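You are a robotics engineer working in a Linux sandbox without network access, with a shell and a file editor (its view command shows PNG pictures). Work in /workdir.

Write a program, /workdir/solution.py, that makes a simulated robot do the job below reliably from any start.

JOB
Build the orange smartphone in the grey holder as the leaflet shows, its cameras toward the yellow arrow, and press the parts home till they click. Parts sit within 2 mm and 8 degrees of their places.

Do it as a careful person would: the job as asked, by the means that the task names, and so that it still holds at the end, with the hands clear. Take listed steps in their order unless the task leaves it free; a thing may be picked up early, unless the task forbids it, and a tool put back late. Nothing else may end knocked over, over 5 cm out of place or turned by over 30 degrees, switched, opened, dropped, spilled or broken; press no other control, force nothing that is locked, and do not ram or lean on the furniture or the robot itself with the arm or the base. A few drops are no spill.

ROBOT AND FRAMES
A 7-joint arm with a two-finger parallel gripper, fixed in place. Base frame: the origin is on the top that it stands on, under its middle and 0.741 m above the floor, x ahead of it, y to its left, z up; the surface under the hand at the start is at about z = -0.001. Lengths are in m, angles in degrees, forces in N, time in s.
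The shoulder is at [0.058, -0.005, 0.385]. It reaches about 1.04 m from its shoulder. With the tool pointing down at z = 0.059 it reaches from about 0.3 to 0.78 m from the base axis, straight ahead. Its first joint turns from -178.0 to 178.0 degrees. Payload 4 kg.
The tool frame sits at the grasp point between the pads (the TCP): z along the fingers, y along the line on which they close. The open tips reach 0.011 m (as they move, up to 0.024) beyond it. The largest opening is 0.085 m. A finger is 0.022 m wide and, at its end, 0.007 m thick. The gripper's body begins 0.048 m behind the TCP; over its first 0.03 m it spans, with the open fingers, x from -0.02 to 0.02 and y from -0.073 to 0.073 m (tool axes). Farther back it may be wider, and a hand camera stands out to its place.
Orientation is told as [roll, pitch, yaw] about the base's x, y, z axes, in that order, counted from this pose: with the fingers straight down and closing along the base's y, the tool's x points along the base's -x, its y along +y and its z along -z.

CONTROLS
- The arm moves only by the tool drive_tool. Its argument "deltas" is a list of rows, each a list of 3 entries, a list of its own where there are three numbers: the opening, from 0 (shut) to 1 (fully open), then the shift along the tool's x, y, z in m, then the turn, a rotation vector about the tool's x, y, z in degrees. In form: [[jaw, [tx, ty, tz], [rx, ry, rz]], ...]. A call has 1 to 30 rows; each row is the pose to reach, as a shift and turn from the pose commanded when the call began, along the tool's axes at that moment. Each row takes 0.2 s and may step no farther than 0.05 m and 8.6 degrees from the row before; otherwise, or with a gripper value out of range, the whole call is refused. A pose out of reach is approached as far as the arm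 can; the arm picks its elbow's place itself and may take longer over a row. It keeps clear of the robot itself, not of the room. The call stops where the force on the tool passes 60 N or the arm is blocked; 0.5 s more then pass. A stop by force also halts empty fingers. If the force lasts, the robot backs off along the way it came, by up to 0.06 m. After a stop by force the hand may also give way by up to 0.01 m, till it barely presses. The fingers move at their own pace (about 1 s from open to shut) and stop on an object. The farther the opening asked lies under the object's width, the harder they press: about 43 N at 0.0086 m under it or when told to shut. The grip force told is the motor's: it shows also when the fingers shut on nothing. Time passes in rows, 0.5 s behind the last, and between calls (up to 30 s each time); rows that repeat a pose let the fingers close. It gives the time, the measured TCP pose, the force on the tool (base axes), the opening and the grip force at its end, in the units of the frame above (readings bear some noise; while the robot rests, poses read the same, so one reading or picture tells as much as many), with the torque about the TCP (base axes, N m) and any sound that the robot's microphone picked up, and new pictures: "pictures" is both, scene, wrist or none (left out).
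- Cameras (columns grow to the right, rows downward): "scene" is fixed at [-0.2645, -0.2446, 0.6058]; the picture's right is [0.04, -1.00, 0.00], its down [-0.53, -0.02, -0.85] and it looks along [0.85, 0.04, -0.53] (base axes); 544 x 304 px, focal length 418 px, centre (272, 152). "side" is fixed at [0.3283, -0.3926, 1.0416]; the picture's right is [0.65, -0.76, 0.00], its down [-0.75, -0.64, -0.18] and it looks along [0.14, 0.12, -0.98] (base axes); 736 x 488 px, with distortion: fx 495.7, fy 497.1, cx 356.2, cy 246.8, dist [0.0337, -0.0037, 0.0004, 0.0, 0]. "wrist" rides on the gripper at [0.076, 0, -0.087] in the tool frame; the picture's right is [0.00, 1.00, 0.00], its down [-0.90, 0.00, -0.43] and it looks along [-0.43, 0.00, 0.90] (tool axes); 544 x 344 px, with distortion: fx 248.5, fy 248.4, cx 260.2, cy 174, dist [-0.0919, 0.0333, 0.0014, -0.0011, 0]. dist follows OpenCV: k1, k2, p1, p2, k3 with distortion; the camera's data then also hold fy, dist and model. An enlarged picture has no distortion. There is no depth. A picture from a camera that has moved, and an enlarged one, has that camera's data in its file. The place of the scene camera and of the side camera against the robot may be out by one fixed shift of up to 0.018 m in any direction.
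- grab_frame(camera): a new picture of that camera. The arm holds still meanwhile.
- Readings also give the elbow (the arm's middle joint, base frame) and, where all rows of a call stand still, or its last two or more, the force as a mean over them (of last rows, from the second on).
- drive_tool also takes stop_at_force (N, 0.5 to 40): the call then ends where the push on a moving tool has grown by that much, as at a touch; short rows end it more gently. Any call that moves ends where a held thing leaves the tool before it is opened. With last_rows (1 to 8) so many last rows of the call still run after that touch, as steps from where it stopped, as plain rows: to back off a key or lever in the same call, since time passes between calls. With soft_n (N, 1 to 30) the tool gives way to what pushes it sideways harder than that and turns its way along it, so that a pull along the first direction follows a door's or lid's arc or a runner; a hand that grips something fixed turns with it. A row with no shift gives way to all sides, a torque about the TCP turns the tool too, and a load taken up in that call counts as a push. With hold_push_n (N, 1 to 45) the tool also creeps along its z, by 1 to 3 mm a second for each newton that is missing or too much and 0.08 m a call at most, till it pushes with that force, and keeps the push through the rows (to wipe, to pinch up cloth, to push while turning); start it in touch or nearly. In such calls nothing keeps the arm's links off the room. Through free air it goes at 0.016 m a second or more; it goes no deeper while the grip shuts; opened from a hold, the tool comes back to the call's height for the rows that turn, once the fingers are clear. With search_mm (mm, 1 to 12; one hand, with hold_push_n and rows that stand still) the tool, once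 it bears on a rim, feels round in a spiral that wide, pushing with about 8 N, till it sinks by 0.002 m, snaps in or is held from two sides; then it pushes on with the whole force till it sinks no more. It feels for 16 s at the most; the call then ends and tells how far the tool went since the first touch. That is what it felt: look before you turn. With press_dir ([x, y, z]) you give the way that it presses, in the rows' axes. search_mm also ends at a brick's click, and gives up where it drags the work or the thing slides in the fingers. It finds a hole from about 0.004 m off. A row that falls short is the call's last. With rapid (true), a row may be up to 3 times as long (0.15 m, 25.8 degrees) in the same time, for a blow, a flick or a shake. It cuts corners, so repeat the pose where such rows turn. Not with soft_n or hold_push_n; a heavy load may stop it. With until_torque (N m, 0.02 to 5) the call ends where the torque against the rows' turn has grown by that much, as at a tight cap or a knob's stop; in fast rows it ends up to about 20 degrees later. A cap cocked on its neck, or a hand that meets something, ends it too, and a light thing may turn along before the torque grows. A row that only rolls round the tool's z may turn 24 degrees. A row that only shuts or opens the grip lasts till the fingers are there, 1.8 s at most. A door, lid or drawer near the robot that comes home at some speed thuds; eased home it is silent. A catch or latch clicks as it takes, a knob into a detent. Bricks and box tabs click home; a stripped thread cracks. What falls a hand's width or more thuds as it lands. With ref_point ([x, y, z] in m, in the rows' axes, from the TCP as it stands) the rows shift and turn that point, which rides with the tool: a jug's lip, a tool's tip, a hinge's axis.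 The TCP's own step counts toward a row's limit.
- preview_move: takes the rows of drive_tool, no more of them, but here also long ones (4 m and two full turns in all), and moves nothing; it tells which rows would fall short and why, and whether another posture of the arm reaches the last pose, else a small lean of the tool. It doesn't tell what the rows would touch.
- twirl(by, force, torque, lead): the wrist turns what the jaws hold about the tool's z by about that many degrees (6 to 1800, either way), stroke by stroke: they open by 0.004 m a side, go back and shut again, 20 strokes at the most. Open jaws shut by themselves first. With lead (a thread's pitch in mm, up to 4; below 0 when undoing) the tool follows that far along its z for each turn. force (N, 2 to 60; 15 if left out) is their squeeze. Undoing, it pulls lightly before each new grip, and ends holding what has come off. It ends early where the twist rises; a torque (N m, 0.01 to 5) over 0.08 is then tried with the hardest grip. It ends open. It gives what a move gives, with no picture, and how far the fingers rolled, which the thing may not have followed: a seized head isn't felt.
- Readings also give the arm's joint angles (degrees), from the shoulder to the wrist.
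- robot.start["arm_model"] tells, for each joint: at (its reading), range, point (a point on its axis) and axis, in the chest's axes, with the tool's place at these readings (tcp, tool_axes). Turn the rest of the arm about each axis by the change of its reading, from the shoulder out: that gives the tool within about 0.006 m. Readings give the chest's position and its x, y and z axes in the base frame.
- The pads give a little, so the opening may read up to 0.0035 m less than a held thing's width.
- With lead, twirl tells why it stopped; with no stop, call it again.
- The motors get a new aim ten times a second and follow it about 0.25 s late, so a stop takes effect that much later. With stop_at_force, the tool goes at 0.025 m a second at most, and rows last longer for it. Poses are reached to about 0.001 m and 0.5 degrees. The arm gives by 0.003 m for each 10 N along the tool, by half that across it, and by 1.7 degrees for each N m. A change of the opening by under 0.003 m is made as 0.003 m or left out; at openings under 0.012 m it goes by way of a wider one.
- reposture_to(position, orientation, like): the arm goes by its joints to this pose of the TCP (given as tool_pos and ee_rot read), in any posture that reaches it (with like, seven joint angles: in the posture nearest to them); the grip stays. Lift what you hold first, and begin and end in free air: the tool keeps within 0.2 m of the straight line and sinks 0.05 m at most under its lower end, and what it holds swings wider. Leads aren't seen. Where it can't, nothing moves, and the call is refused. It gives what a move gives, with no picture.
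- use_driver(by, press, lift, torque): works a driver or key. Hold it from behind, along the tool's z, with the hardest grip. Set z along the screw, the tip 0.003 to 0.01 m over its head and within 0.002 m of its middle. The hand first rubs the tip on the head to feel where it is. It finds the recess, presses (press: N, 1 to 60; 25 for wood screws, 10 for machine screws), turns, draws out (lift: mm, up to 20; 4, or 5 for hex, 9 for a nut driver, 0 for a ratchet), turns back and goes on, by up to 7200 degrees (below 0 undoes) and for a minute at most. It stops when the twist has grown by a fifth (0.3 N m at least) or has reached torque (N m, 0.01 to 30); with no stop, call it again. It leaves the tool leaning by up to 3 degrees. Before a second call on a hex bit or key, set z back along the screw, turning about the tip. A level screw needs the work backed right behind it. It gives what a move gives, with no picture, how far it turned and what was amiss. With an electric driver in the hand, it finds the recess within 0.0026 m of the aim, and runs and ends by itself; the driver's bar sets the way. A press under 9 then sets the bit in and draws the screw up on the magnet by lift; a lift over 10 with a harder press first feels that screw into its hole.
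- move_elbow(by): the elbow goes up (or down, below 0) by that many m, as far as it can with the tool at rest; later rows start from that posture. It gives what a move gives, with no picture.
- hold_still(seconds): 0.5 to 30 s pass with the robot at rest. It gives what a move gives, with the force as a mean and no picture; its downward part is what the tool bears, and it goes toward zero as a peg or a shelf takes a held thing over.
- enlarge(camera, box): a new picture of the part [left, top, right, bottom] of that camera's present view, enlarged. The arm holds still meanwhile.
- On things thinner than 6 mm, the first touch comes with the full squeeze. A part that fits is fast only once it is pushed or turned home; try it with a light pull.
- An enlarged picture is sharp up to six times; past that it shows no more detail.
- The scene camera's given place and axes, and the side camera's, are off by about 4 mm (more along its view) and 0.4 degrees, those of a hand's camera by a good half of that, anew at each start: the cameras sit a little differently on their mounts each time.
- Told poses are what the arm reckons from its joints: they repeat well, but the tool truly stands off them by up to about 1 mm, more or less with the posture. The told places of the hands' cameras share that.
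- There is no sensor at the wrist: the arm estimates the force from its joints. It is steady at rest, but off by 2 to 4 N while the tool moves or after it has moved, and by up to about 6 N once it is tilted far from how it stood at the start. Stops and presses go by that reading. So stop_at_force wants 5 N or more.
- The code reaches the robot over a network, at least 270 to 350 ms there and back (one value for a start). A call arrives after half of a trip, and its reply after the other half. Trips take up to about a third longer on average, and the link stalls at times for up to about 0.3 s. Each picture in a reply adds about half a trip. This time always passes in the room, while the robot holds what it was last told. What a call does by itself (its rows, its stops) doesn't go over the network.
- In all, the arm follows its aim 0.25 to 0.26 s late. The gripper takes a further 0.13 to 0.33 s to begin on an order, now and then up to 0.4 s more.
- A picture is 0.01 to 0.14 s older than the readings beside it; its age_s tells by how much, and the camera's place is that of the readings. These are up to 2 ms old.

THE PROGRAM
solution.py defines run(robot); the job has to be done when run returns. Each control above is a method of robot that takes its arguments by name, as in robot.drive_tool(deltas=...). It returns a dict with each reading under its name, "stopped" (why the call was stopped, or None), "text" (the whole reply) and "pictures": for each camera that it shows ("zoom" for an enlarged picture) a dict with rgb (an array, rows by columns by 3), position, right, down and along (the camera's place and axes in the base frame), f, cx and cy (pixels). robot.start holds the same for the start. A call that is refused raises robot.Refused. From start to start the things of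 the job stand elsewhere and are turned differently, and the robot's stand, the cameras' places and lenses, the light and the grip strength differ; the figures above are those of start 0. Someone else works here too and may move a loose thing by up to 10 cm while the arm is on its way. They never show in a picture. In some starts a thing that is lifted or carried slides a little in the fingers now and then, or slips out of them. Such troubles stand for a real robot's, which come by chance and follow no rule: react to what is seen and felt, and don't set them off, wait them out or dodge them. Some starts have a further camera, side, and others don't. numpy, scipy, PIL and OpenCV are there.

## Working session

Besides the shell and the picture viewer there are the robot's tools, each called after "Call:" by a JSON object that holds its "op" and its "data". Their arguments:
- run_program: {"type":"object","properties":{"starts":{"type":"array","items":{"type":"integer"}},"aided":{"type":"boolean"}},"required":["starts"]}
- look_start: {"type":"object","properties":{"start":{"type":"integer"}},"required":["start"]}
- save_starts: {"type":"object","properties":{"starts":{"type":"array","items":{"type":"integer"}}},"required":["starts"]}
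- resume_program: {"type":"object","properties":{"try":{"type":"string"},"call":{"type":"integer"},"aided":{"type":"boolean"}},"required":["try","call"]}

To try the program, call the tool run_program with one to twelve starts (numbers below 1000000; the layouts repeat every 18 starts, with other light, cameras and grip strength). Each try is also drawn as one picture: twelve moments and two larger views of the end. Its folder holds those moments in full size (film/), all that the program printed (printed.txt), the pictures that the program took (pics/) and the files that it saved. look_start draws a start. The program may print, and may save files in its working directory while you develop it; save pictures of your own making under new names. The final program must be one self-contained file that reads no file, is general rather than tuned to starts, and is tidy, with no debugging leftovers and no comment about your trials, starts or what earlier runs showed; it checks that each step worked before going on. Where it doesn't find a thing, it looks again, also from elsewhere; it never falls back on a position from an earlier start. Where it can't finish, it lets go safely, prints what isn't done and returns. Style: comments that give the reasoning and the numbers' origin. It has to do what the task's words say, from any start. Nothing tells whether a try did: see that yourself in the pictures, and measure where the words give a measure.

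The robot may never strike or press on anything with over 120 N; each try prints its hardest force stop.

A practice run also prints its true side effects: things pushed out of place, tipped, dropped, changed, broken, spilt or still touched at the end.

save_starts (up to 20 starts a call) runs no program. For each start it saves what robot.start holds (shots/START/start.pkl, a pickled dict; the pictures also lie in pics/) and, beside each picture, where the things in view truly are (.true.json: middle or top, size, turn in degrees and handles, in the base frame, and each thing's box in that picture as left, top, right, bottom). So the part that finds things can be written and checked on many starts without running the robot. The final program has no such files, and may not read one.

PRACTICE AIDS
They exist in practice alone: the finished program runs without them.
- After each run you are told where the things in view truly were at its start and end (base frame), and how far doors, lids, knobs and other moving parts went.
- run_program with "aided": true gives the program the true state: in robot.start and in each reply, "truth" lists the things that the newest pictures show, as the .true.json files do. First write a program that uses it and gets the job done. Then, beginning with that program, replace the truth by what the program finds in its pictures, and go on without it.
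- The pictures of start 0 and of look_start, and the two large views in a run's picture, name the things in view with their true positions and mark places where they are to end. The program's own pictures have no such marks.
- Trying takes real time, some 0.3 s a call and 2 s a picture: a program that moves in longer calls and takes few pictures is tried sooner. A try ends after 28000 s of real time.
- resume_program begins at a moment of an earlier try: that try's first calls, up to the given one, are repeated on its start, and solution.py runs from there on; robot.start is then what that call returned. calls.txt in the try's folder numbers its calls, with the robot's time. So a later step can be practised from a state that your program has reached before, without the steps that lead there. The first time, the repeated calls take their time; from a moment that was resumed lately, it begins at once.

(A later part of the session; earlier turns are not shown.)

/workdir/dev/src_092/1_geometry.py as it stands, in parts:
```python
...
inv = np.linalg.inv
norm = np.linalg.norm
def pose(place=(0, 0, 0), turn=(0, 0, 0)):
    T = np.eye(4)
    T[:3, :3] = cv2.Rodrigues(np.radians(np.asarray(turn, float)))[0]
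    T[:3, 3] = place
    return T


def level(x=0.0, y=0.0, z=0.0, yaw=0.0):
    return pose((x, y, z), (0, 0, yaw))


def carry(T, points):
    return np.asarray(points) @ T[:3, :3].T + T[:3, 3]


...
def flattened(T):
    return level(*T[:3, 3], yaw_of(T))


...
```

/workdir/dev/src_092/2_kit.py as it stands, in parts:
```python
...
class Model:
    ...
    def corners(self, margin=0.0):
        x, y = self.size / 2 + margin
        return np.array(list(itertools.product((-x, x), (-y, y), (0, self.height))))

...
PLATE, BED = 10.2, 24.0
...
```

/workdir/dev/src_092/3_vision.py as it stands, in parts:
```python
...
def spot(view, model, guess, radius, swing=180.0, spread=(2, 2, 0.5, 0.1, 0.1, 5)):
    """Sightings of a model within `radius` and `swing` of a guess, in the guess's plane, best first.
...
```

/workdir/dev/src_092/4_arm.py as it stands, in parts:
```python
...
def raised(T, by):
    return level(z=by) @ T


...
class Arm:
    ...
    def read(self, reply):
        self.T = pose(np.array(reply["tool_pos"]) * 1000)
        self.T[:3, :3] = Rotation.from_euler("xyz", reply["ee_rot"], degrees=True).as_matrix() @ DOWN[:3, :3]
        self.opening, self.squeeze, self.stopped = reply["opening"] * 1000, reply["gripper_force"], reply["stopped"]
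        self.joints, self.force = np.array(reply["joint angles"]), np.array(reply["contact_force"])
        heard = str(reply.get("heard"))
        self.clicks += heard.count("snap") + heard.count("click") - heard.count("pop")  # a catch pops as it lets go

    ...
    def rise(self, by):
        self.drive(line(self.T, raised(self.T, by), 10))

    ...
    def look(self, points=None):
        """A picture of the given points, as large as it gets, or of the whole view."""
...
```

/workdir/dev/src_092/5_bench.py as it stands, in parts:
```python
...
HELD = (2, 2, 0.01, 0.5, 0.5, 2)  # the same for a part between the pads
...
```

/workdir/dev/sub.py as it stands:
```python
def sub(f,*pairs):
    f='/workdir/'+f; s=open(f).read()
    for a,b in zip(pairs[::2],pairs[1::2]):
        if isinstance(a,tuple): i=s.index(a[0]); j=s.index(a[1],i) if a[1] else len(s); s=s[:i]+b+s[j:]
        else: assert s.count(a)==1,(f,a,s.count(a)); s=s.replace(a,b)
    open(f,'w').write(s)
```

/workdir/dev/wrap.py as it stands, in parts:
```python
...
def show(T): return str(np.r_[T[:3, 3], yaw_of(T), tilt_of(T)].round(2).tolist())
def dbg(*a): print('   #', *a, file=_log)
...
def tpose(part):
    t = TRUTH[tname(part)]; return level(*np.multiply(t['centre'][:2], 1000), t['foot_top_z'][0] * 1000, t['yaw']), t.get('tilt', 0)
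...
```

View /tmp/m.png

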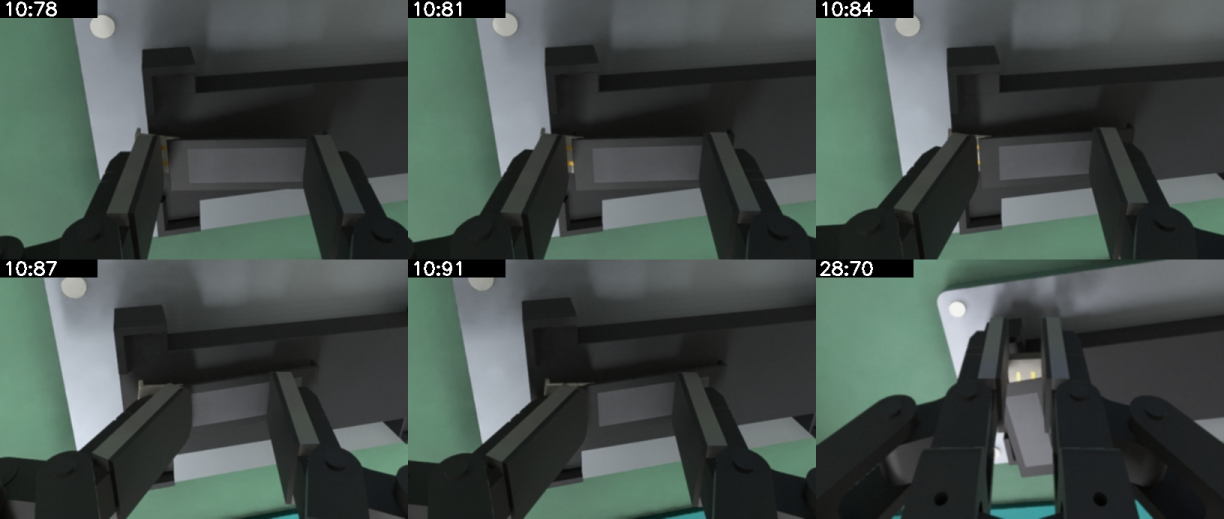

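```bash
cd /workdir && python3 - <<'E'
exec(open('dev/sub.py').read())
sub('dev/pair9.txt', "level(36, s * 53, BED - 2, 90 + 90 * end) @ pose(turn=(0, -end * 6, 0)) @ level(end * 26)", "level(35, s * 53.5, BED + 1, 90 + 90 * end) @ level(-end * 26.6)",
"goal[2, 3] = z + 2.5", "goal[2, 3] = z + 4.2", "arm.rise(4); goal", "arm.rise(6); goal",
"""    goal = level(*(hook - tpose(wide)[0])[:2, 3]) @ raised(hook @ inv(held), 6)""",
"""    v = arm.look(carry(arm.T @ held, wide.corners(20))); s = spot(v, wide, arm.T @ held, 8, 10, HELD)[0]; dbg('TEST seen %.2f' % s.score, show(inv(arm.T @ held) @ s.T))
    held = inv(arm.T) @ flattened(s.T); goal = raised(hook @ inv(held), 6)""", "(15 < norm(arm.force))", "(15 < norm(arm.force) and gone > 10)")
E
echo '{"tries":16,"real":900,"calls":500,"only":["frame","wide"],"groups":{"10":["code","pair9.txt"],"28":["code","pair9.txt"],"46":["code","pair9.txt"]},"v":{"10":["pull",3],"28":["pull",0],"46":["pull",3]}}' > dev/cfg.json
```

```text
(no output)
```

Call:
{"op": "run_program", "data": {"starts": [28], "aided": true}}

```text
start 28: the program ran to its end; ended at 177 s after 116 calls; force stops 0; side effects: none; picture: runs/096_start28/film.png
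truly, at the start (base frame, m): small phone frame middle [0.422, 0.079, 0.009], turned -144.0 degrees; phone earpiece middle [0.552, -0.049, 0.009], turned -144.0 degrees; headphone jack middle [0.625, 0.004, 0.009], turned -144.0 degrees; sim reader middle [0.514, 0.078, 0.009], turned -144.0 degrees; memory card reader middle [0.551, 0.105, 0.009], turned -144.0 degrees; vibration motor middle [0.482, 0.123, 0.009], turned -144.0 degrees; phone loudspeaker middle [0.256, -0.144, 0.009], turned -138.0 degrees; rear camera middle [0.515, -0.076, 0.01], turned -144.0 degrees; front camera middle [0.59, -0.022, 0.009], turned -144.0 degrees; small main board middle [0.494, -0.017, 0.008], turned -144.0 degrees; large shield middle [0.551, 0.025, 0.008], turned -144.0 degrees; small shield middle [0.591, 0.054, 0.008], turned -144.0 degrees; charging port board middle [0.483, 0.186, 0.009], turned -144.0 degrees; small phone battery middle [0.201, -0.093, 0.009], turned -138.0 degrees; wide board bracket middle [0.334, -0.276, 0.007], turned -129.0 degrees; narrow antenna bracket middle [0.34, -0.27, 0.006], turned -138.0 degrees
truly, at the end (base frame, m): small phone frame middle [0.422, 0.079, 0.009], turned -144.0 degrees; phone earpiece middle [0.552, -0.049, 0.009], turned -144.0 degrees; headphone jack middle [0.625, 0.004, 0.009], turned -144.0 degrees; sim reader middle [0.514, 0.078, 0.009], turned -144.0 degrees; memory card reader middle [0.551, 0.105, 0.009], turned -144.0 degrees; vibration motor middle [0.482, 0.123, 0.009], turned -144.0 degrees; phone loudspeaker middle [0.256, -0.144, 0.009], turned -138.0 degrees; rear camera middle [0.515, -0.076, 0.01], turned -144.0 degrees; front camera middle [0.59, -0.022, 0.009], turned -144.0 degrees;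 small main board middle [0.494, -0.017, 0.008], turned -144.0 degrees; large shield middle [0.551, 0.025, 0.008], turned -144.0 degrees; small shield middle [0.591, 0.054, 0.008], turned -144.0 degrees; charging port board middle [0.483, 0.186, 0.009], turned -144.0 degrees; small phone battery middle [0.201, -0.093, 0.009], turned -138.0 degrees; wide board bracket middle [0.337, -0.057, 0.023], turned -128.0 degrees; narrow antenna bracket middle [0.346, -0.047, 0.022], turned -138.0 degrees
calls 116 real 138 cpu 10
```

```bash
cd /workdir && for r in runs/096_*; do echo $r; grep -E 'TEST|>>>|Error' $r/log.txt | cut -c11-175; done
```

```text
runs/096_start28
true [-8.44, 0.89, 0.0, -9.0, 0.0] -1.0 1.0
63 gripped o 13.9 43N rel [-8.42, 1.03, 0.0, -10.0, 0.0] inhand [32.84, 0.25, -24.2, -0.1, 0.0] 3 0 W [162.9 108.    7.7]
67 over o 13.9 43N rel [-11.31, 1.41, 0.0, -10.0, 0.0] inhand [32.51, 0.29, -24.6, 0.4, 0.0] 2 0 W [ 64.1 -53.4  31.7]
seen 0.96 [3.49, 0.07, 0.0, 1.03, 1.64]
71 down o 13.9 43N rel [-11.31, 1.41, 0.0, -10.0, 0.0] inhand [33.29, 0.42, -24.1, 0.5, 0.0] 2 0 W [ 62.  -52.8  24.7]
73 gone 0.0 z 0.0 F [ 1. -2.  2.] o 13.9 43N rel [-12.02, 0.71, 1.0, -10.0, 0.0] inhand [33.18, 0.25, -24.1, 0.5, 0.0] 4 0 W [ 59.9 -52.1  23.7]
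75 gone 2.7 z -0.3 F [ 5. -2.  2.] o 13.9 43N rel [-12.02, 0.71, 1.0, -10.0, 0.0] inhand [33.01, 0.0, -23.8, 0.5, 0.0] 5 0 W [ 59.2 -52.8  23.7]
78 gone 3.7 z 0.0 F [15. -0.  2.] o 13.9 43N rel [-12.73, 1.41, 0.0, -10.0, 0.0] inhand [33.32, 0.75, -24.1, 0.69, 0.0] 6 1 W [ 59.2 -52.8  24.7]
81 gone 5.0 z 0.3 F [20. -0.  4.] o 14.3 43N rel [-12.68, 1.11, 0.0, -10.0, 0.0] inhand [21.95, 1.52, -23.4, 5.79, 0.0] 2 1 W [ 45.7 -49.6  25.7]
84 gone 21.1 z -0.4 F [-0. -2.  3.] o 14.3 43N rel [-12.68, 1.11, 0.0, -10.0, 0.0] inhand [33.85, 2.82, -24.7, 5.5, 0.0] 5 1 W [ 40.  -49.7  23.7]
87 gone 26.9 z -0.5 F [-1. -2.  2.] o 14.3 43N rel [-12.68, 1.11, 0.0, -10.0, 0.0] inhand [33.9, 2.54, -24.6, 5.5, 0.0] 5 1 W [ 34.4 -49.9  23.7]
90 gone 33.3 z -0.2 F [-1. -3.  0.] o 14.3 43N rel [-12.68, 1.11, 1.0, -10.0, 0.0] inhand [33.82, 2.18, -23.9, 5.4, 0.0] 6 1 W [ 28.7 -50.   23.7]
93 gone 35.9 z -0.1 F [11. -2.  4.] o 14.3 43N rel [-13.32, 1.88, 0.0, -11.0, 0.0] inhand [33.63, 2.91, -24.0, 4.6, 0.0] 6 1 W [ 28.7 -50.   24.7]
96 gone 36.2 z 0.0 F [22. -1.  4.] o 14.3 43N rel [-12.7, 0.89, 0.0, -10.0, 0.0] inhand [34.72, 2.51, -24.1, 4.79, 0.0] 7 2 W [ 28.7 -50.   24.7]
99 gone 36.6 z 0.1 F [30.  0.  6.] o 14.3 43N rel [-11.94, 1.54, -1.0, -10.0, 0.0] inhand [34.99, 2.62, -24.2, 4.88, 0.0] 7 3 W [ 28.  -50.7  25.7]
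102 gone 36.9 z 0.3 F [41.  2. 11.] o 14.3 42N rel [-12.7, 0.89, 0.0, -10.0, 0.0] inhand [34.87, 2.21, -23.4, 5.08, 0.0] 8 3 W [ 28.  -50.7  25.7]
105 gone 37.3 z 0.4 F [45.  2. 11.] o 14.3 43N rel [-12.7, 0.89, 0.0, -10.0, 0.0] inhand [34.96, 2.16, -23.5, 5.07, 0.0] 8 4 W [ 28.  -50.7  25.7]
108 waited [50.  3. 15.] o 14.3 43N rel [-12.7, 0.89, 0.0, -10.0, 0.0] inhand [35.14, 2.39, -23.5, 5.26, 0.0] 8 4 W [ 28.  -50.7  25.7]
110 waited [50.  3. 15.] o 13.9 43N rel [-12.7, 0.89, 0.0, -10.0, 0.0] inhand [35.14, 2.39, -23.5, 5.26, 0.0] 9 4 W [ 28.  -50.7  25.7]
111 end o 13.9 43N rel [-12.7, 0.89, 0.0, -10.0, 0.0] inhand [35.14, 2.39, -23.5, 5.26, 0.0] 8 4 W [ 28.  -50.7  25.7]
114 up o 13.9 43N rel [-12.7, 0.89, 0.0, -10.0, 0.0] inhand [33.93, 2.41, -24.6, 4.5, 0.0] 5 1 W [  7.5 -49.1  40.7]
116 real 138 cpu 10
```

```bash
cd /workdir; for f in 3 4 5 6; do echo "--- $f"; tail -n 9 dev/pair$f.txt | cut -c1-210; done
```

```text
--- 3
arm.touch(14 if xw > 0 else 9.5); _rel(arm, 'down %.1f F %s' % ((arm.T @ job.hold.T)[2, 3] - corner[2, 3], arm.force))
if xw < 0: arm.rise(1.1)
start, angle = arm.T @ inv(grip.T), 0
for k in range(130):
    if norm(arm.force[:2]) < force: angle += 2
    arm.drive(line(arm.T, start @ joint @ level(yaw=end * side * angle) @ inv(joint) @ grip.T), rest=5, stop_at_force=31)
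    if k % 10 == 9 or arm.stopped or angle > 124: _rel(arm, 'a %d F %s %s' % (angle, arm.force, (arm.stopped or '')[17:40]))
    if arm.stopped or angle > 124: break
job.let_go()
--- 4
held = inv(arm.T) @ tpose(wide)[0]
job.travel(raised(wall @ level(0, -2 * s), 20) @ inv(held)); _rel(arm, 'there'); held = inv(arm.T) @ tpose(wide)[0]
arm.move(wall @ level(0, -2 * s) @ inv(held)); _rel(arm, 'down')
joint = level(end * long, 0)
for k in range(9):
    held = inv(arm.T) @ tpose(wide)[0]
    goal = wall @ joint @ level(yaw=-end * s * 18) @ inv(joint) @ inv(held); goal[2, 3] = arm.T[2, 3]
    arm.drive(line(arm.T, goal, 3, 3), stop_at_force=31); _rel(arm, 'k %d F %s o %.1f %s' % (k, arm.force, arm.opening, (arm.stopped or '')[17:40]))
    if arm.stopped or not arm.holds() or tpose(wide)[1] > 12: break
--- 5
        arm.drive([start @ lid(b) @ inv(held) for b in np.linspace(a - 13, a, 6)], rest=5, stop_at_force=31)
        _rel(arm, 'a %d F %s %s' % (a, arm.force, (arm.stopped or '')[17:40]))
    if s < strokes - 1:
        arm.rise(-0.01); W = arm.T @ held
        arm.drive(line(arm.T, raised(arm.T, deeper + 2), 3)); arm.grip(26)
        middle = pose(carry(W, (end * 7, 0, 4)))
        arm.move(middle @ level(yaw=yaw_of(arm.T)) @ DOWN @ level(z=4 - fingertip(21))); arm.grip(22.5); arm.grip(12); held = inv(arm.T) @ W
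arm.rise(25); _rel(arm, 'up')
job.let_go()
--- 6
    if h < 1: _rel(arm, 'h %.1f F %s' % (h, arm.force))
    if arm.force[2] > force: break
arm.rise(35); _rel(arm, 'up')
def arc(a): return H @ level(-end * (-67 + long - 42 * np.cos(np.radians(a))), 0, BED - 9 + 42 * np.sin(np.radians(a))) @ grip.T
job.travel(arc(25) @ pose(carry(inv(grip.T), (end * 8, 0, 0)) - carry(inv(grip.T), (0, 0, 0)))); _rel(arm, 'behind')
for a in range(35, 120, 10):
    arm.drive(line(arm.T, arc(a), 2), stop_at_force=20); _rel(arm, 'a %d F %s %s' % (a, arm.force, (arm.stopped or '')[17:40]))
    if arm.stopped: break
job.let_go()
```

```bash
cd /workdir && cat dev/build.sh && diff -r src dev/src_092 && echo same; df -h . | tail -1; ls runs | wc -l
```

```text
#!/bin/bash
# build.sh final | dev [extra.py]
cd /workdir
if [ "$1" = final ]; then cat src/*.py > solution.py; else cat src/*.py $2 dev/wrap.py > solution.py; fi
python3 -m py_compile solution.py && wc -l solution.py
same
/dev/vda        252G  4.5G   77G   6% /
115
```

```bash
cd /workdir && cat src/6_job.py | head -c 29000
```

```text
# ------------------------------------------------------------------- the job

PLAY = 2.5  # between a part and each open pad
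BITE = 4.2  # with less of a part's side between them, the chamfered tips tend to ride up over it
SQUEEZE = 9.0  # an opening so far under a part's width gives the full grip
BEAR = 1.5  # a fingertip that drags a part is sent so far below the touch; the arm gives 1 mm for about 2.5 N
LEANS = sorted([*range(-20, 20, 4), *range(20, 61, 5)], key=abs)  # the camera is on the high side above 0
OVER = (65, -57)  # the utmost leans at which the hand's body, and its camera, still clear the table


class Grip:
    """A way to hold a part.

    The pads close along the y axis of `origin`, a pose in the part's axes. The hand is shifted along
    the pads and leant about that axis. The tips' lowest corner is `foot` above the origin.
    """

    def __init__(self, width, origin, shift, lean, foot, side=BITE):
        self.width, self.origin, self.shift, self.lean, self.side = width, origin, shift, lean, side
        angle, tip = np.radians(abs(lean)) + 1e-9, fingertip(width)
        # Leaning pads meet the part only on either side of their low corner; that stretch is centred.
        ahead, behind = min((side - foot) / np.tan(angle), 2 * PAD * np.cos(angle)), (side - foot) * np.tan(angle)
        middle = np.sign(lean) * (PAD * np.cos(angle) + (behind - ahead) / 2)
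        self.T = origin @ pose((shift - middle, 0, foot + PAD * np.sin(angle)), (0, lean, 0)) @ DOWN @ level(z=-tip)
        # The fingers' outline as (distance from the pad, height above the tip), from gripping to open.
        play, half = PLAY * (width > 0), PAD + 0.8 * (abs(lean) < 15)
        outline = [(0.5, 0.9), (1.4, 0), (2.6, 0), (3.8, 0)] + [
            (u + play, h) for u, h in ((3.8, 0), (5.4, 1.6), (7, 3.2), (11, 10), (13, 14), (17, 21))]
        self.points = carry(self.T, [(x, s * (width / 2 + u), tip - h) for u, h in outline for s in (1, -1)
                                     for x in np.linspace(-half, half, 12)])

    def bite(self, edge):
        """How deep between the pads some 3 mm of an edge lie; its points are 1 mm apart."""
        x, _, z = carry(inv(self.T), edge).T
        inside = (PAD - abs(x)) * (1 if abs(self.lean) > 30 else 9)  # a pad that leans far bites with its side
        return np.sort(np.minimum(fingertip(self.width) - z, inside + 1.4 * (inside > 0)))[-4]


def handles(shape, face, T):
    """The four ways to grip a face of a shape that lies at T, each for a hand that stands as upright as it can.

    Yields the grip's origin, the width, the length, the height, and points along the top edge.
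    """
    for yaw in (0, 90, 180, 270):
        length, width = (face.h, face.w) if yaw % 180 else (face.w, face.h)
        middle, top = level(face.x, face.y, 0, yaw), min(face.z + 0.3 + shape.legs * bool(yaw % 180), shape.height)
        righted = pose(turn=(0, np.degrees(np.arctan2(*(T @ middle)[2, [0, 2]])), 0))
        x, _, z = carry(inv(righted), [(u * length / 2, 0, v) for u in (-1, 1) for v in (0, top)]).T
        straight = max(length / 2 - face.r, 1.5)
        edge = carry(middle, [(u, 0, top) for u in np.linspace(-straight, straight, int(2 * straight) + 1)])
        yield middle @ righted @ pose((x.mean(), 0, z.min())), width, length, np.ptp(z), edge


@dataclass
class Hold:
    """A part in the hand, and what is to become of it."""
    part: Model
    grip: Grip
    release: float  # the hand's lean if the part is laid aside
    direct: bool = False  # whether it can go straight to its seat
    T: np.ndarray = None  # its pose in the tool's axes
    taken: np.ndarray = None  # the same before it was lifted


class Job:
    def __init__(self, robot):
        self.arm = Arm(robot)
        self.bench = Bench(robot, self.arm)
        self.at = self.bench.at
        self.hold = None
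        self.built, self.clicked = [], []  # the steps that are done, and those of them that a catch holds
        self.tried = []  # the hand's poses in the latest grips, as long as they fail
        self.dragged = []  # the places that parts were dragged from and toward
        self.dazzled = []  # the hand's poses in which the camera did not make out what it held
        self.tosses = itertools.cycle((-48, -53, -43, -57))  # a small part that is turned over drops and may bounce back

    def seat(self, step):
        return self.at[step.base] @ step.seat

    def on_holder(self, part):
        return apart(self.at[part], self.at[HOLDER]) < 70 and self.at[part][2, 3] > self.bench.table + BED - 2

    def travel(self, goal):
        self.arm.travel(goal, self.bench.table + CARRY)

    def above(self, T):
        return raised(T, max(self.bench.table + CARRY - T[2, 3], 12))

    def reaches(self, T):
        """Whether the arm gets to a pose and above it, short of the wrist's stops at 175 and 117 degrees."""
        arm, above = self.arm, self.above(T)
        return min(arm.leeway(T), arm.leeway(above)) > 4 and abs(arm.twist(T)) < 168 and arm.bend(above) < 105

    def feel(self, hand, doubt):
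        """Touches down with the shut fingers within `doubt` of a pose of the hand; returns how much higher that was."""
        arm = self.arm
        arm.jaw = 0
        self.travel(raised(hand, doubt + 2))
        if not arm.touch(2 * doubt + 8):
            raise Trouble("there is nothing under the fingers")
        return arm.T[2, 3] - hand[2, 3]

    def prepare(self):
        """Finds the work, the true place of the hand's camera, and the holder's height."""
        arm, bench = self.arm, self.bench
        bench.find_holder()
        bench.survey([FRAME])
        if FRAME not in self.at:
            bench.search(FRAME)
        # The shut fingers stand out against the frame, and show where the camera sits on the hand.
        self.travel(arm.within_reach(arm.upright(*self.at[FRAME][:2, 3], bench.table + CARRY)))
        sides = np.array([[0, 0, 1, PAD], [1, 0, 0, 0], [0, 1, 0, 3.6], [0, 0, 0, 1.0]])
        view = arm.look(carry(arm.T @ sides, FINGERS.corners(8)))
        view.boxes = []
        sightings = spot(view, FINGERS, arm.T @ sides, 8, 0, (4, 4, 4, 0.01, 0.01, 0.01))
        if not sightings:
            raise Trouble("the camera does not make out the fingers")
        # The seam between the pads narrows with the grip's strength, so colours count for more than edges here.
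        fingers = max(sightings, key=lambda s: s.score * likeness(view, FINGERS, s.T) ** 4)
        arm.mount = pose(sides[:3, 3] - (inv(arm.T) @ fingers.T)[:3, 3]) @ arm.mount
        # The fingers are too small to tell the camera's distance well. The frame tells it, once it is touched.
        bench.examine(FRAME)
        T = self.at[FRAME]
        height = T[2, 3] + self.feel(level(*carry(T, (0, 0, FLOOR + fingertip(0))), yaw_of(arm.T)) @ DOWN, 4)
        arm.rise(12)
        bench.examine(FRAME)
        ray = sides[:3, 3] - arm.mount[:3, 3]
        arm.mount = pose(ray / ray[2] * (self.at[FRAME][2, 3] - height)) @ arm.mount
        self.at[HOLDER][2, 3] += self.feel(arm.upright(*carry(self.at[HOLDER], (0, 0, BED + fingertip(0)))), 12)
        bench.table = self.at[HOLDER][2, 3]
        arm.move(arm.within_reach(raised(arm.T, 110) @ level(-30)))
        sightings = spot(arm.look(), HOLDER, self.at[HOLDER], 20, 10, FLAT)
        if not sightings or sightings[0].score < 0.4:
            raise Trouble("the holder is not where it seemed")
        self.at[HOLDER] = flattened(sightings[0].T)
        bench.survey([step.part for step in STEPS[1:]])
        if NARROW_BRACKET in self.at:  # an empty stand hardly shows; on the mat, the wide bracket's is 48 mm from this one's
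            bench.note_stand(WIDE_BRACKET, self.at[NARROW_BRACKET] @ level(y=-48), bench.table + MAT + STAND)

    def grips(self, part, leans):
        """The ways to take a part as it lies, each with the first of `leans` that works, and their costs."""
        arm, bench, T, shape = self.arm, self.bench, self.at[part], self.bench.shape(part)
        ground = carry(T, shape.corners())[:, 2].min()
        on_stand = ground > bench.table + MAT + 2.5 and bench.vacant(T[:3, 3], 0, *(set(self.at) - {HOLDER}))
        # Off its stand the port board is too thin for the tips, and is taken by the sides of its socket.
        face = shape.faces[1 if shape is PORT_BOARD and not on_stand and tilt_of(T) < 8 else 0]
        for origin, width, length, side, edge in handles(shape, face, T):
            if tilt_of(T @ origin) > 40 or face is PORT_BOARD.faces[1] and width != face.w:
                continue
            within = max(length / 2 - face.r - PAD, PAD - length / 2, 5.5)
            shifts = {s * shift for shift in (0, within / 2, within, length / 2 - face.r + PAD - 4.5) for s in (1, -1)}
            for shift, foot in itertools.product(shifts, {np.clip(side - BITE, -1.7, limit) for limit in (0.3, side)}):
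                for lean in leans if width < OPEN - 10 else ():
                    grip = Grip(width, origin, shift, lean, foot, side)
                    hand, points = T @ grip.T, carry(T, grip.points)
                    if lean and foot > 0.3 or not self.reaches(hand):
                        continue
                    lift = max(bench.overlap(points, part), ground - STAND * on_stand - points[:, 2].min(),
                               (shape.height_at(grip.points) - grip.points[:, 2]).max(), 0)
                    bite, doubts = grip.bite(edge - lift * T[2, :3]), bench.doubts(hand)
                    if bite > 1.6 and doubts < 7 and bench.overlap(carry(hand, HULL), part) - lift < -2:
                        failed = sum(apart(hand, P) < 15 and abs(wrap(yaw_of(inv(hand) @ P), 180)) < 20 for P in self.tried)
                        flimsy = (part.legs or part is PORT_BOARD) and width < length  # by the long edges of a thin plate
                        yield grip, (0.3 * abs(shift) / within + 2 * (abs(shift) > within) + abs(shift) / 40
                                     + abs(lean - leans[0]) / 8 + tilt_of(T @ origin) / 6 + 0.3 * (foot > 0.3)
                                     + 3 * max(BITE - bite, 0) + lift / 10 + 0.4 * doubts + 2 * failed + 2 * flimsy
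                                     + 4 * bench.hidden(part, self.above(hand))
                                     + min(abs(arm.twist(hand) - arm.twist(arm.T)), 90) / 200)
                        break

    def plan(self, step):
        """The best way to take a part, or None if it is out of reach as it lies."""
        arm, bench, part, options = self.arm, self.bench, step.part, []
        T, shape = self.at[part], bench.shape(part)
        there = raised(self.seat(step), max(step.hover - step.sink - 0.15, 1.8))
        for grip, cost in self.grips(part, LEANS):
            flat = np.degrees(np.arctan2(grip.T[2, 0], -grip.T[2, 2]))
            if tilt_of(T) > 50:  # it is tipped far enough to topple, from the pads' lower corner
                options.append((cost + np.sign(flat) * (grip.shift / 5 - 1), Hold(part, grip, np.clip(flat, -52, 55))))
            options.append((cost + 14, Hold(part, grip, np.clip(flat, -25, max(grip.lean, 25)))))
            if shape is part and tilt_of(T) < 0.5 and abs(grip.lean) <= 12 and self.reaches(there @ grip.T):
                drop = max(bench.overlap(carry(there, grip.points), part), 0)
                swing = abs(arm.twist(there @ grip.T) - arm.twist(T @ grip.T))
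                hidden = inv(grip.T)[0, 3] < 1 - PAD  # from the camera, behind the fingers
                hidden += sum(apart(there, P) < 50 and norm(turn_of(inv(P) @ there @ grip.T)) < 20 for P in self.dazzled) / 3
                options.append((cost + 1.5 * drop + 0.4 * bench.doubts(there @ grip.T) + swing / 600 + 3 * hidden,
                                Hold(part, grip, grip.lean, direct=True)))
        # A part on its face is taken by a hand that leans one way, and let go leaning the other way.
        # That brings it only a little past the vertical, so it is turned end over end, and topples best if slender.
        for grip, cost in self.grips(part, OVER[:1]) if shape is part.overturned[0] else ():
            if bench.roomy(T @ grip.T, part):
                stout = part.height / part.size.prod() * grip.width
                options.append((cost - grip.shift / 5 + 15 * stout - 6 + abs(arm.twist(T @ grip.T)) / 60,
                                Hold(part, grip, OVER[1])))
        return min(options, key=lambda option: option[0])[1] if options else None

    def swing(self, part):
        """Turns a far part toward the robot, so that a leaning hand can take it by its sides.

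        Its near end is drawn in or, if something lies in the way of that, its far end is pushed out.
        """
        arm, bench, T, ways = self.arm, self.bench, flattened(self.at[part]), []
        if part.size[0] > part.size[1]:
            T = T @ level(yaw=90)
        width, length = sorted(part.size)
        for outward in (False, True):
            toward = np.sign(carry(inv(T), arm.shoulder)) * (-1) ** outward
            start = level(*carry(T, toward * (-width / 2 - 18 - 12 * outward, 0.4 * length, 0)))
            swept = carry(T, toward * [(width / 2 + u * length, v * length, 0)
                                       for u in (0.1, 0.2, 0.3) for v in (0.1, 0.3, 0.5)])
            # Going outward, the tips' end faces push; they have to be steep, or they slide over the part.
            poses = (start @ Grip(0, level(yaw=arm.heading(start @ DOWN)), 0, lean, 16, 16).T
                     for lean in LEANS if lean >= 40 or not outward)
            push = pose(T[:3, 0] * toward[0] * (16 + 0.3 * length))
            ways += [(0.2 * outward - bench.bare(swept, part).mean(), P, push) for P in poses
                     if self.reaches(raised(P, -16)) and self.reaches(push @ raised(P, -16))][:1]
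        bench.lose(part, T)
        if not ways:
            bench.mirages.append((part, T))
            return
        _, goal, push = min(ways, key=lambda way: way[0])
        arm.jaw = 0
        self.travel(goal)
        arm.touch(26)
        arm.rise(4.5)  # the first 2.5 mm only unload the joints
        arm.drive(line(arm.T, push @ arm.T, 4), stop_at_force=12)
        arm.move(self.above(arm.T))

    def drag_out(self, part):
        """Drags a part that the fingers cannot get round to the most open ground near it."""
        arm, bench, T, shape = self.arm, self.bench, self.at[part], self.bench.shape(part)
        corners = carry(T, shape.corners(-2))
        foot = level(*corners.mean(0)[:2], corners[:, 2].min() + 1.2)
        corners[:, 2] = foot[2, 3]
        around = lattice(foot, 6, (part.size.max() / 2 + 12) / 6).reshape(-1, 3)
        self.tried, ways = [], []
        bench.mirages.append((part, T))
        self.put_finger_on(part, raised(foot, np.ptp(carry(T, shape.corners())[:, 2]) - 1.2 - part.height),
                           turns=15, along=PAD + shape.size.min() / 2 - 1.5, across=shape.size.min() / 4)
        for yaw in range(0, 360, 15):
            for shift in carry(level(yaw=yaw), [(far, 0, 0) for far in range(10, 121, 5)]):
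                crowding = (bench.depths(around + shift, part) > 0).mean()
                blocked = (bench.depths(corners + shift, part) > 0).mean()
                again = sum(apart(pose(shift) @ foot, P) < 20 for P in self.dragged)
                cramped = arm.leeway(pose(shift) @ arm.T) < 10
                ways.append((crowding + blocked + 0.2 * again + norm(shift) / 500 + cramped, *shift))
                if blocked > 0.3:
                    break
        shift, start = pose(min(ways)[1:]), raised(arm.T, -BEAR)
        bench.lose(part, shift @ T)
        self.dragged += [foot, shift @ foot]
        arm.drive([start, start] + line(start, shift @ start, 5), rest=1, stop_at_force=12)
        arm.rise(20)

    def approach(self, step):
        """Goes above a part until a look from there confirms the way to take it; returns that way and the view."""
        arm, bench, part, view = self.arm, self.bench, step.part, None
        others = [other.part for other in STEPS if other not in self.built and other is not step]
        if len(self.tried) == 2 and others:  # one of them may have been moved into the fingers' way
            bench.survey(others)
        for k in range(10):
            if part not in self.at:
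                bench.search(part)
            hold = self.plan(step)
            if hold is None and norm(arm.wrist(arm.upright(*self.at[part][:3, 3]))) > arm.spans[1] - 30:
                self.swing(part)
                continue
            if view and (hold is None or len(self.tried) > 2):
                self.drag_out(part)
                view = None
                continue
            hands = [self.at[part] @ hold.grip.T] if hold else [
                arm.upright(*self.at[part][:3, 3], twist) for twist in (0, -75, 75, -150, 150)]
            goal = arm.within_reach(min(map(self.above, hands), key=lambda hand: bench.hidden(part, hand)))
            if hold and view and arm.is_at(goal, 16):
                return hold, view
            arm.jaw = min(hold.grip.width + 30, OPEN) if hold else OPEN  # out of the camera's way
            self.travel(goal)
            T, shape = self.at[part], bench.shape(part)
            view = bench.examine(part)
            if tilt_of(T) < 1 < tilt_of(self.at[part]):  # what it leans on may be a mat that has shifted
                bench.oversee(T[:3, 3])
                continue
            moved = abs(carry(inv(T) @ self.at[part], shape.corners()) - shape.corners()).max()
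            if hold and k > 1 and bench.shape(part) is shape and moved < k + 1:  # two ways may be equally good
                return hold, view
        raise Trouble(f"there is no way to take the {part.name}")

    def pick(self, step):
        arm, bench, part = self.arm, self.bench, step.part
        hold, view = self.approach(step)
        T, shape, grip = self.at[part], bench.shape(part), hold.grip
        points = carry(T, grip.points)
        ground = points[:, 2].min() + bench.overlap(points, part)
        uncovering = part is COVER and self.on_holder(part)
        if uncovering:  # the frame, which is just as wide, is to stay behind and be looked into
            ground, hold.direct = max(ground, self.at[FRAME][2, 3] + RIM), False
        start = raised(T @ grip.T, max(ground - points[:, 2].min(), 0) + 4)
        arm.jaw = grip.width + 2 * PLAY
        over = raised(start, grip.side)
        arm.follow(line(arm.T, raised(over, 4)) + [raised(over, 2), raised(over, -1), start])
        # The camera is vague about heights, so the open fingers feel for the ground, unless another part is there.
        felt = not uncovering and bench.vacant(points, 0, part, HOLDER).all() and arm.touch(STAND + 14)
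        if felt:
            tips = carry(arm.T, [(x, y * (arm.opening / 2 + 2.6), fingertip(arm.opening))
                                 for x in (-PAD, PAD) for y in (-1, 1)])[:, 2]
            ground = min(tips.mean(), tips.min() + 0.2)
        stand = ground + STAND - part.legs * (shape is part)  # legs hang over a stand
        under_tips = max(shape.height_at(grip.points).max(), 0)
        small, sink = part.size.max() < 30, 0
        # The heights that it may lie at, each with a bias: a small part that has never been moved is on its stand.
        heights = [(ground - under_tips, 0), (stand, -4 * (small and part not in bench.stands)),
                   (T[2, 3] + bench.overlap(carry(T, shape.corners(-1)[::2]), part), 2 + 4 * (len(self.tried) % 2))]
        height, _ = min(heights, key=lambda h: abs(h[0] - T[2, 3]) + h[1])
        if tilt_of(T) < 0.5 and abs(height - T[2, 3]) < (2.5 if shape is part and not small else 6):
            T = self.at[part] = flattened(fit(shape, [view], view.slide(T, height), FLAT)[0])
            if height == stand:
                bench.note_stand(part, T, ground + STAND)
        else:  # its pose is too uncertain: it is laid flat first; a small part is also taken as low down as may be
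            hold.direct, sink = False, 8 if small else 0.8
        lift = ground - carry(T, grip.points)[:, 2].min() + 0.1
        arm.settle(raised(T @ grip.T, max(lift, -sink)), carry(inv(grip.T), shape.corners()), (0.45, 0.45, 0.25))
        hold.T = hold.taken = inv(arm.T) @ T
        self.hold = hold
        self.tried.append(arm.T)
        arm.grip(grip.width + 1.5)
        # Tips that bear on the ground ride up less readily over a thin disc, or over the port's rounded socket.
        if under_tips or felt and lift > -0.3 and not part.folds and height != stand and grip.lean < 30:
            arm.rise(-4)
        arm.grip(grip.width - SQUEEZE)
        if abs(arm.opening - grip.width + 0.3) > 1.4:
            raise Trouble(f"the fingers missed the {part.name}")
        if hold.direct:
            self.check_hold(arm.look(carry(T, part.corners(24))), lifted=False)
            hold.taken = hold.T
        arm.drive([raised(arm.T, 2), raised(arm.T, 5)] + line(raised(arm.T, 5), self.above(arm.T), 10))
        del self.at[part], self.tried[:]

    def check_hold(self, view, lifted=True):
        """Measures how the part sits in the hand. The pads centre it, but not along their width."""
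        arm, hold = self.arm, self.hold
        planned, view.shade = inv(hold.grip.T), 1.4  # little light gets between the fingers
        guess = arm.T @ planned @ flattened(hold.grip.T @ hold.taken)
        for sighting in spot(view, hold.part, guess, 5, 3, HELD):
            T = sighting.T
            # In one picture a slide down the pads looks like a shift along them, but a carried part slides down.
            if lifted and apart(T, guess) > 0.4:
                lower = (fit(hold.part, [view], view.slide(T, T[2, 3] - by), HELD)[0] for by in np.arange(0, 3.5, 0.2))
                T = min(lower, key=lambda P: apart(P, guess))
            T = inv(arm.T) @ T
            if sighting.score > 0.3 and abs(T[1, 3] - planned[1, 3]) < 1 and arm.opening > hold.grip.width - 2:
                hold.T = T
                return
        self.dazzled.append(arm.T)
        raise Trouble(f"the {hold.part.name} does not sit in the fingers")

    def let_go(self):
        arm, hold = self.arm, self.hold
        self.at[hold.part], self.hold = arm.T @ hold.T, None
        arm.grip(hold.grip.width + 2 * PLAY - 1)
        # A part that is tipped topples toward the hand, which therefore backs off along the fingers.
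        back = hold.grip.side + 9 + hold.part.size.max() / 2 * (tilt_of(arm.T) > 45)
        arm.drive(line(arm.T, arm.T @ level(z=-back) if tilt_of(arm.T) > 45 else raised(arm.T, back), 10))

    def can_turn_over(self, T):
        """Whether a hand that leans all the way could take something from about T."""
        hands = (T @ Grip(0, np.eye(4), shift, OVER[0], 0).T for shift in (-10, 10))
        return all(self.reaches(hand) and self.bench.roomy(hand, None) for hand in hands)

    def lay_aside(self):
        """Lays the held part on bare table, where the hand can take it again as it likes."""
        arm, bench, hold, part = self.arm, self.bench, self.hold, self.hold.part
        turning = hold.release == OVER[1]
        hand = pose(turn=(0, next(self.tosses) if turning and part.size.max() < 30 else hold.release, 0)) @ DOWN
        corners = carry(hand @ hold.T, bench.shape(part).corners())
        body = np.vstack([carry(inv(hold.grip.T), hold.grip.points), HULL + (0, 0, 3)])
        extent = np.ptp(corners, axis=0)
        # It topples from its lowest edge, and then takes up more room on that side.
        fall = np.hypot(extent[0], extent[2]) - extent[0]
        way = np.sign(corners[:, 0].mean() - corners[corners[:, 2].argmin(), 0])
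        hand = level(*-corners.mean(0)[:2] - (way * fall / 2, 0), -min(*corners[:, 2], *carry(hand, body)[:, 2])) @ hand
        half = (extent + (fall, 0, 0)) / 2 + (12 if part.size.max() > 80 else 22)
        footprint = lattice(np.eye(4), 7, 1 / 7).reshape(-1, 3) * half
        still_overturned = bench.shape(part) is part.overturned[0] and not turning

        def fits(place):
            return (self.reaches(place @ hand) and bench.bare(carry(place, footprint)).all()
                    and (-26 < hold.release < 46 or bench.roomy(place @ hand, None))
                    and (not still_overturned or self.can_turn_over(place)))

        points = carry(self.at[HOLDER], [(x, y, 0) for x in range(-300, 401, 15) for y in range(-300, 141, 15)])
        places = [arm.upright(*point, twist) @ DOWN for point in points[bench.bare(points)]
                  if arm.leeway(raised(arm.upright(*point), 25)) > 25 for twist in range(-125, 126, 25)]
        places.sort(key=lambda place: apart(place, arm.T) + 2 * abs(arm.twist(place @ DOWN) - arm.twist(arm.T)))
        places = list(itertools.islice(filter(fits, places), 40))
        if not places:
            raise Trouble(f"there is no room to lay the {part.name} down")
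        place = min(places, key=lambda place: bench.doubts(place @ hand))
        arm.travel(raised(place @ hand, 14), bench.table + CARRY + fall)
        arm.touch(14 if turning else 24)  # the camera is not to touch
        rolled = arm.opening < hold.grip.width - 2
        self.let_go()
        if rolled or abs(hold.release - hold.grip.lean) > 40 or tilt_of(self.at[part]) > 5:
            bench.note(part, part, place)  # it has toppled, and how is left to the next look
            bench.fallen.add(part)

    def locate(self, base, view):
        """Measures the thing that a part goes onto. What is built on it helps, though each part may sit a little off."""
        if base is HOLDER:  # which is screwed down
            return
        base = FRAME if base is MAIN_BOARD else base  # too little of the board shows beside a shield
        on_it = [step for step in STEPS if step.part in self.at and step.base in (base, MAIN_BOARD) and step.part is not base]
        things = [base] + [step.part for step in on_it if step in self.built and base is FRAME]
        views = [view.behind([step.part.box(self.at[step.part], 0.6) for step in on_it if step.part is not thing])
                 for thing in things]
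        seats = [inv(self.at[base]) @ self.at[thing] for thing in things]

        def measure(guess):
            def sights(x):
                moves = [level(dx, dy, 0, yaw) for dx, dy, yaw in x.reshape(-1, 3)]
                return [(view, thing, guess @ moves[0] @ seat @ move)
                        for view, thing, seat, move in zip(views, things, seats, [np.eye(4)] + moves[1:])]

            x, shares = adjust(sights, [1, 1, 1] + [0.12, 0.12, 0.6] * (len(things) - 1), reaches([view], guess, 1.2))
            return sum(np.square(shares)), sights(x)[0][2]

        # The frame has 1.5 mm of play in the holder, and a fit may stick on the wrong one of two near edges.
        # Beside a held part, too little of the plain cover shows to choose between fits.
        shifts = [(0, 0)] + [(1, 1), (1, -1), (-1, 1), (-1, -1)] * (base is FRAME or not self.hold)
        score, T = max((measure(self.at[base] @ level(*shift)) for shift in shifts),
                       key=lambda result: result[0] * 0.8 ** apart(result[1], self.at[base]))
        if score < 0.1:
            raise Trouble(f"the {base.name} is not where it was")
        self.at[base] = T
        for step in self.built:
            if step.part not in (base, FRAME):
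                self.at[step.part] = self.seat(step)

    def place(self, step):
        arm, hold, part = self.arm, self.hold, step.part

        def aim():
            there = raised(self.seat(step), step.hover)
            fingers = carry(there @ inv(hold.T) @ inv(hold.grip.T), hold.grip.points)
            return raised(there, max(self.bench.overlap(fingers, part) + 0.35, 0))

        hidden = part is COVER  # it hides the frame, which is therefore measured from beside it
        self.travel(arm.within_reach(raised(aim(), 7) @ inv(hold.T) @ level(0, 75 * hidden, -20 * hidden)))
        if hidden:
            view = arm.look(carry(self.at[step.base], step.base.corners(3)))
            self.locate(step.base, view.behind([part.box(arm.T @ hold.T, 1)]))
            # The cover also has to pass the holder's corner blocks, so its turn is split between the two.
            self.at[FRAME] = self.at[FRAME] @ level(yaw=yaw_of(inv(self.at[FRAME]) @ self.at[HOLDER]) / 2)
            arm.move(raised(aim(), 7) @ inv(hold.T))
        for k in range(10):
            view = arm.look(carry(aim(), part.corners(24)))
            self.check_hold(view)
            if not hidden:
                self.locate(step.base, view.behind([part.box(arm.T @ hold.T, 1)]))
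            # The seats leave 0.3 mm all round, and the bevels a little more.
            miss = abs(carry(inv(aim()) @ arm.T @ hold.T, part.corners()) - part.corners()).max(0)
            if arm.bears() or k and miss[:2].max() < 0.22 + 0.02 * k and miss[2] < 0.6 + 0.1 * k:
                break
            goal, corne
```

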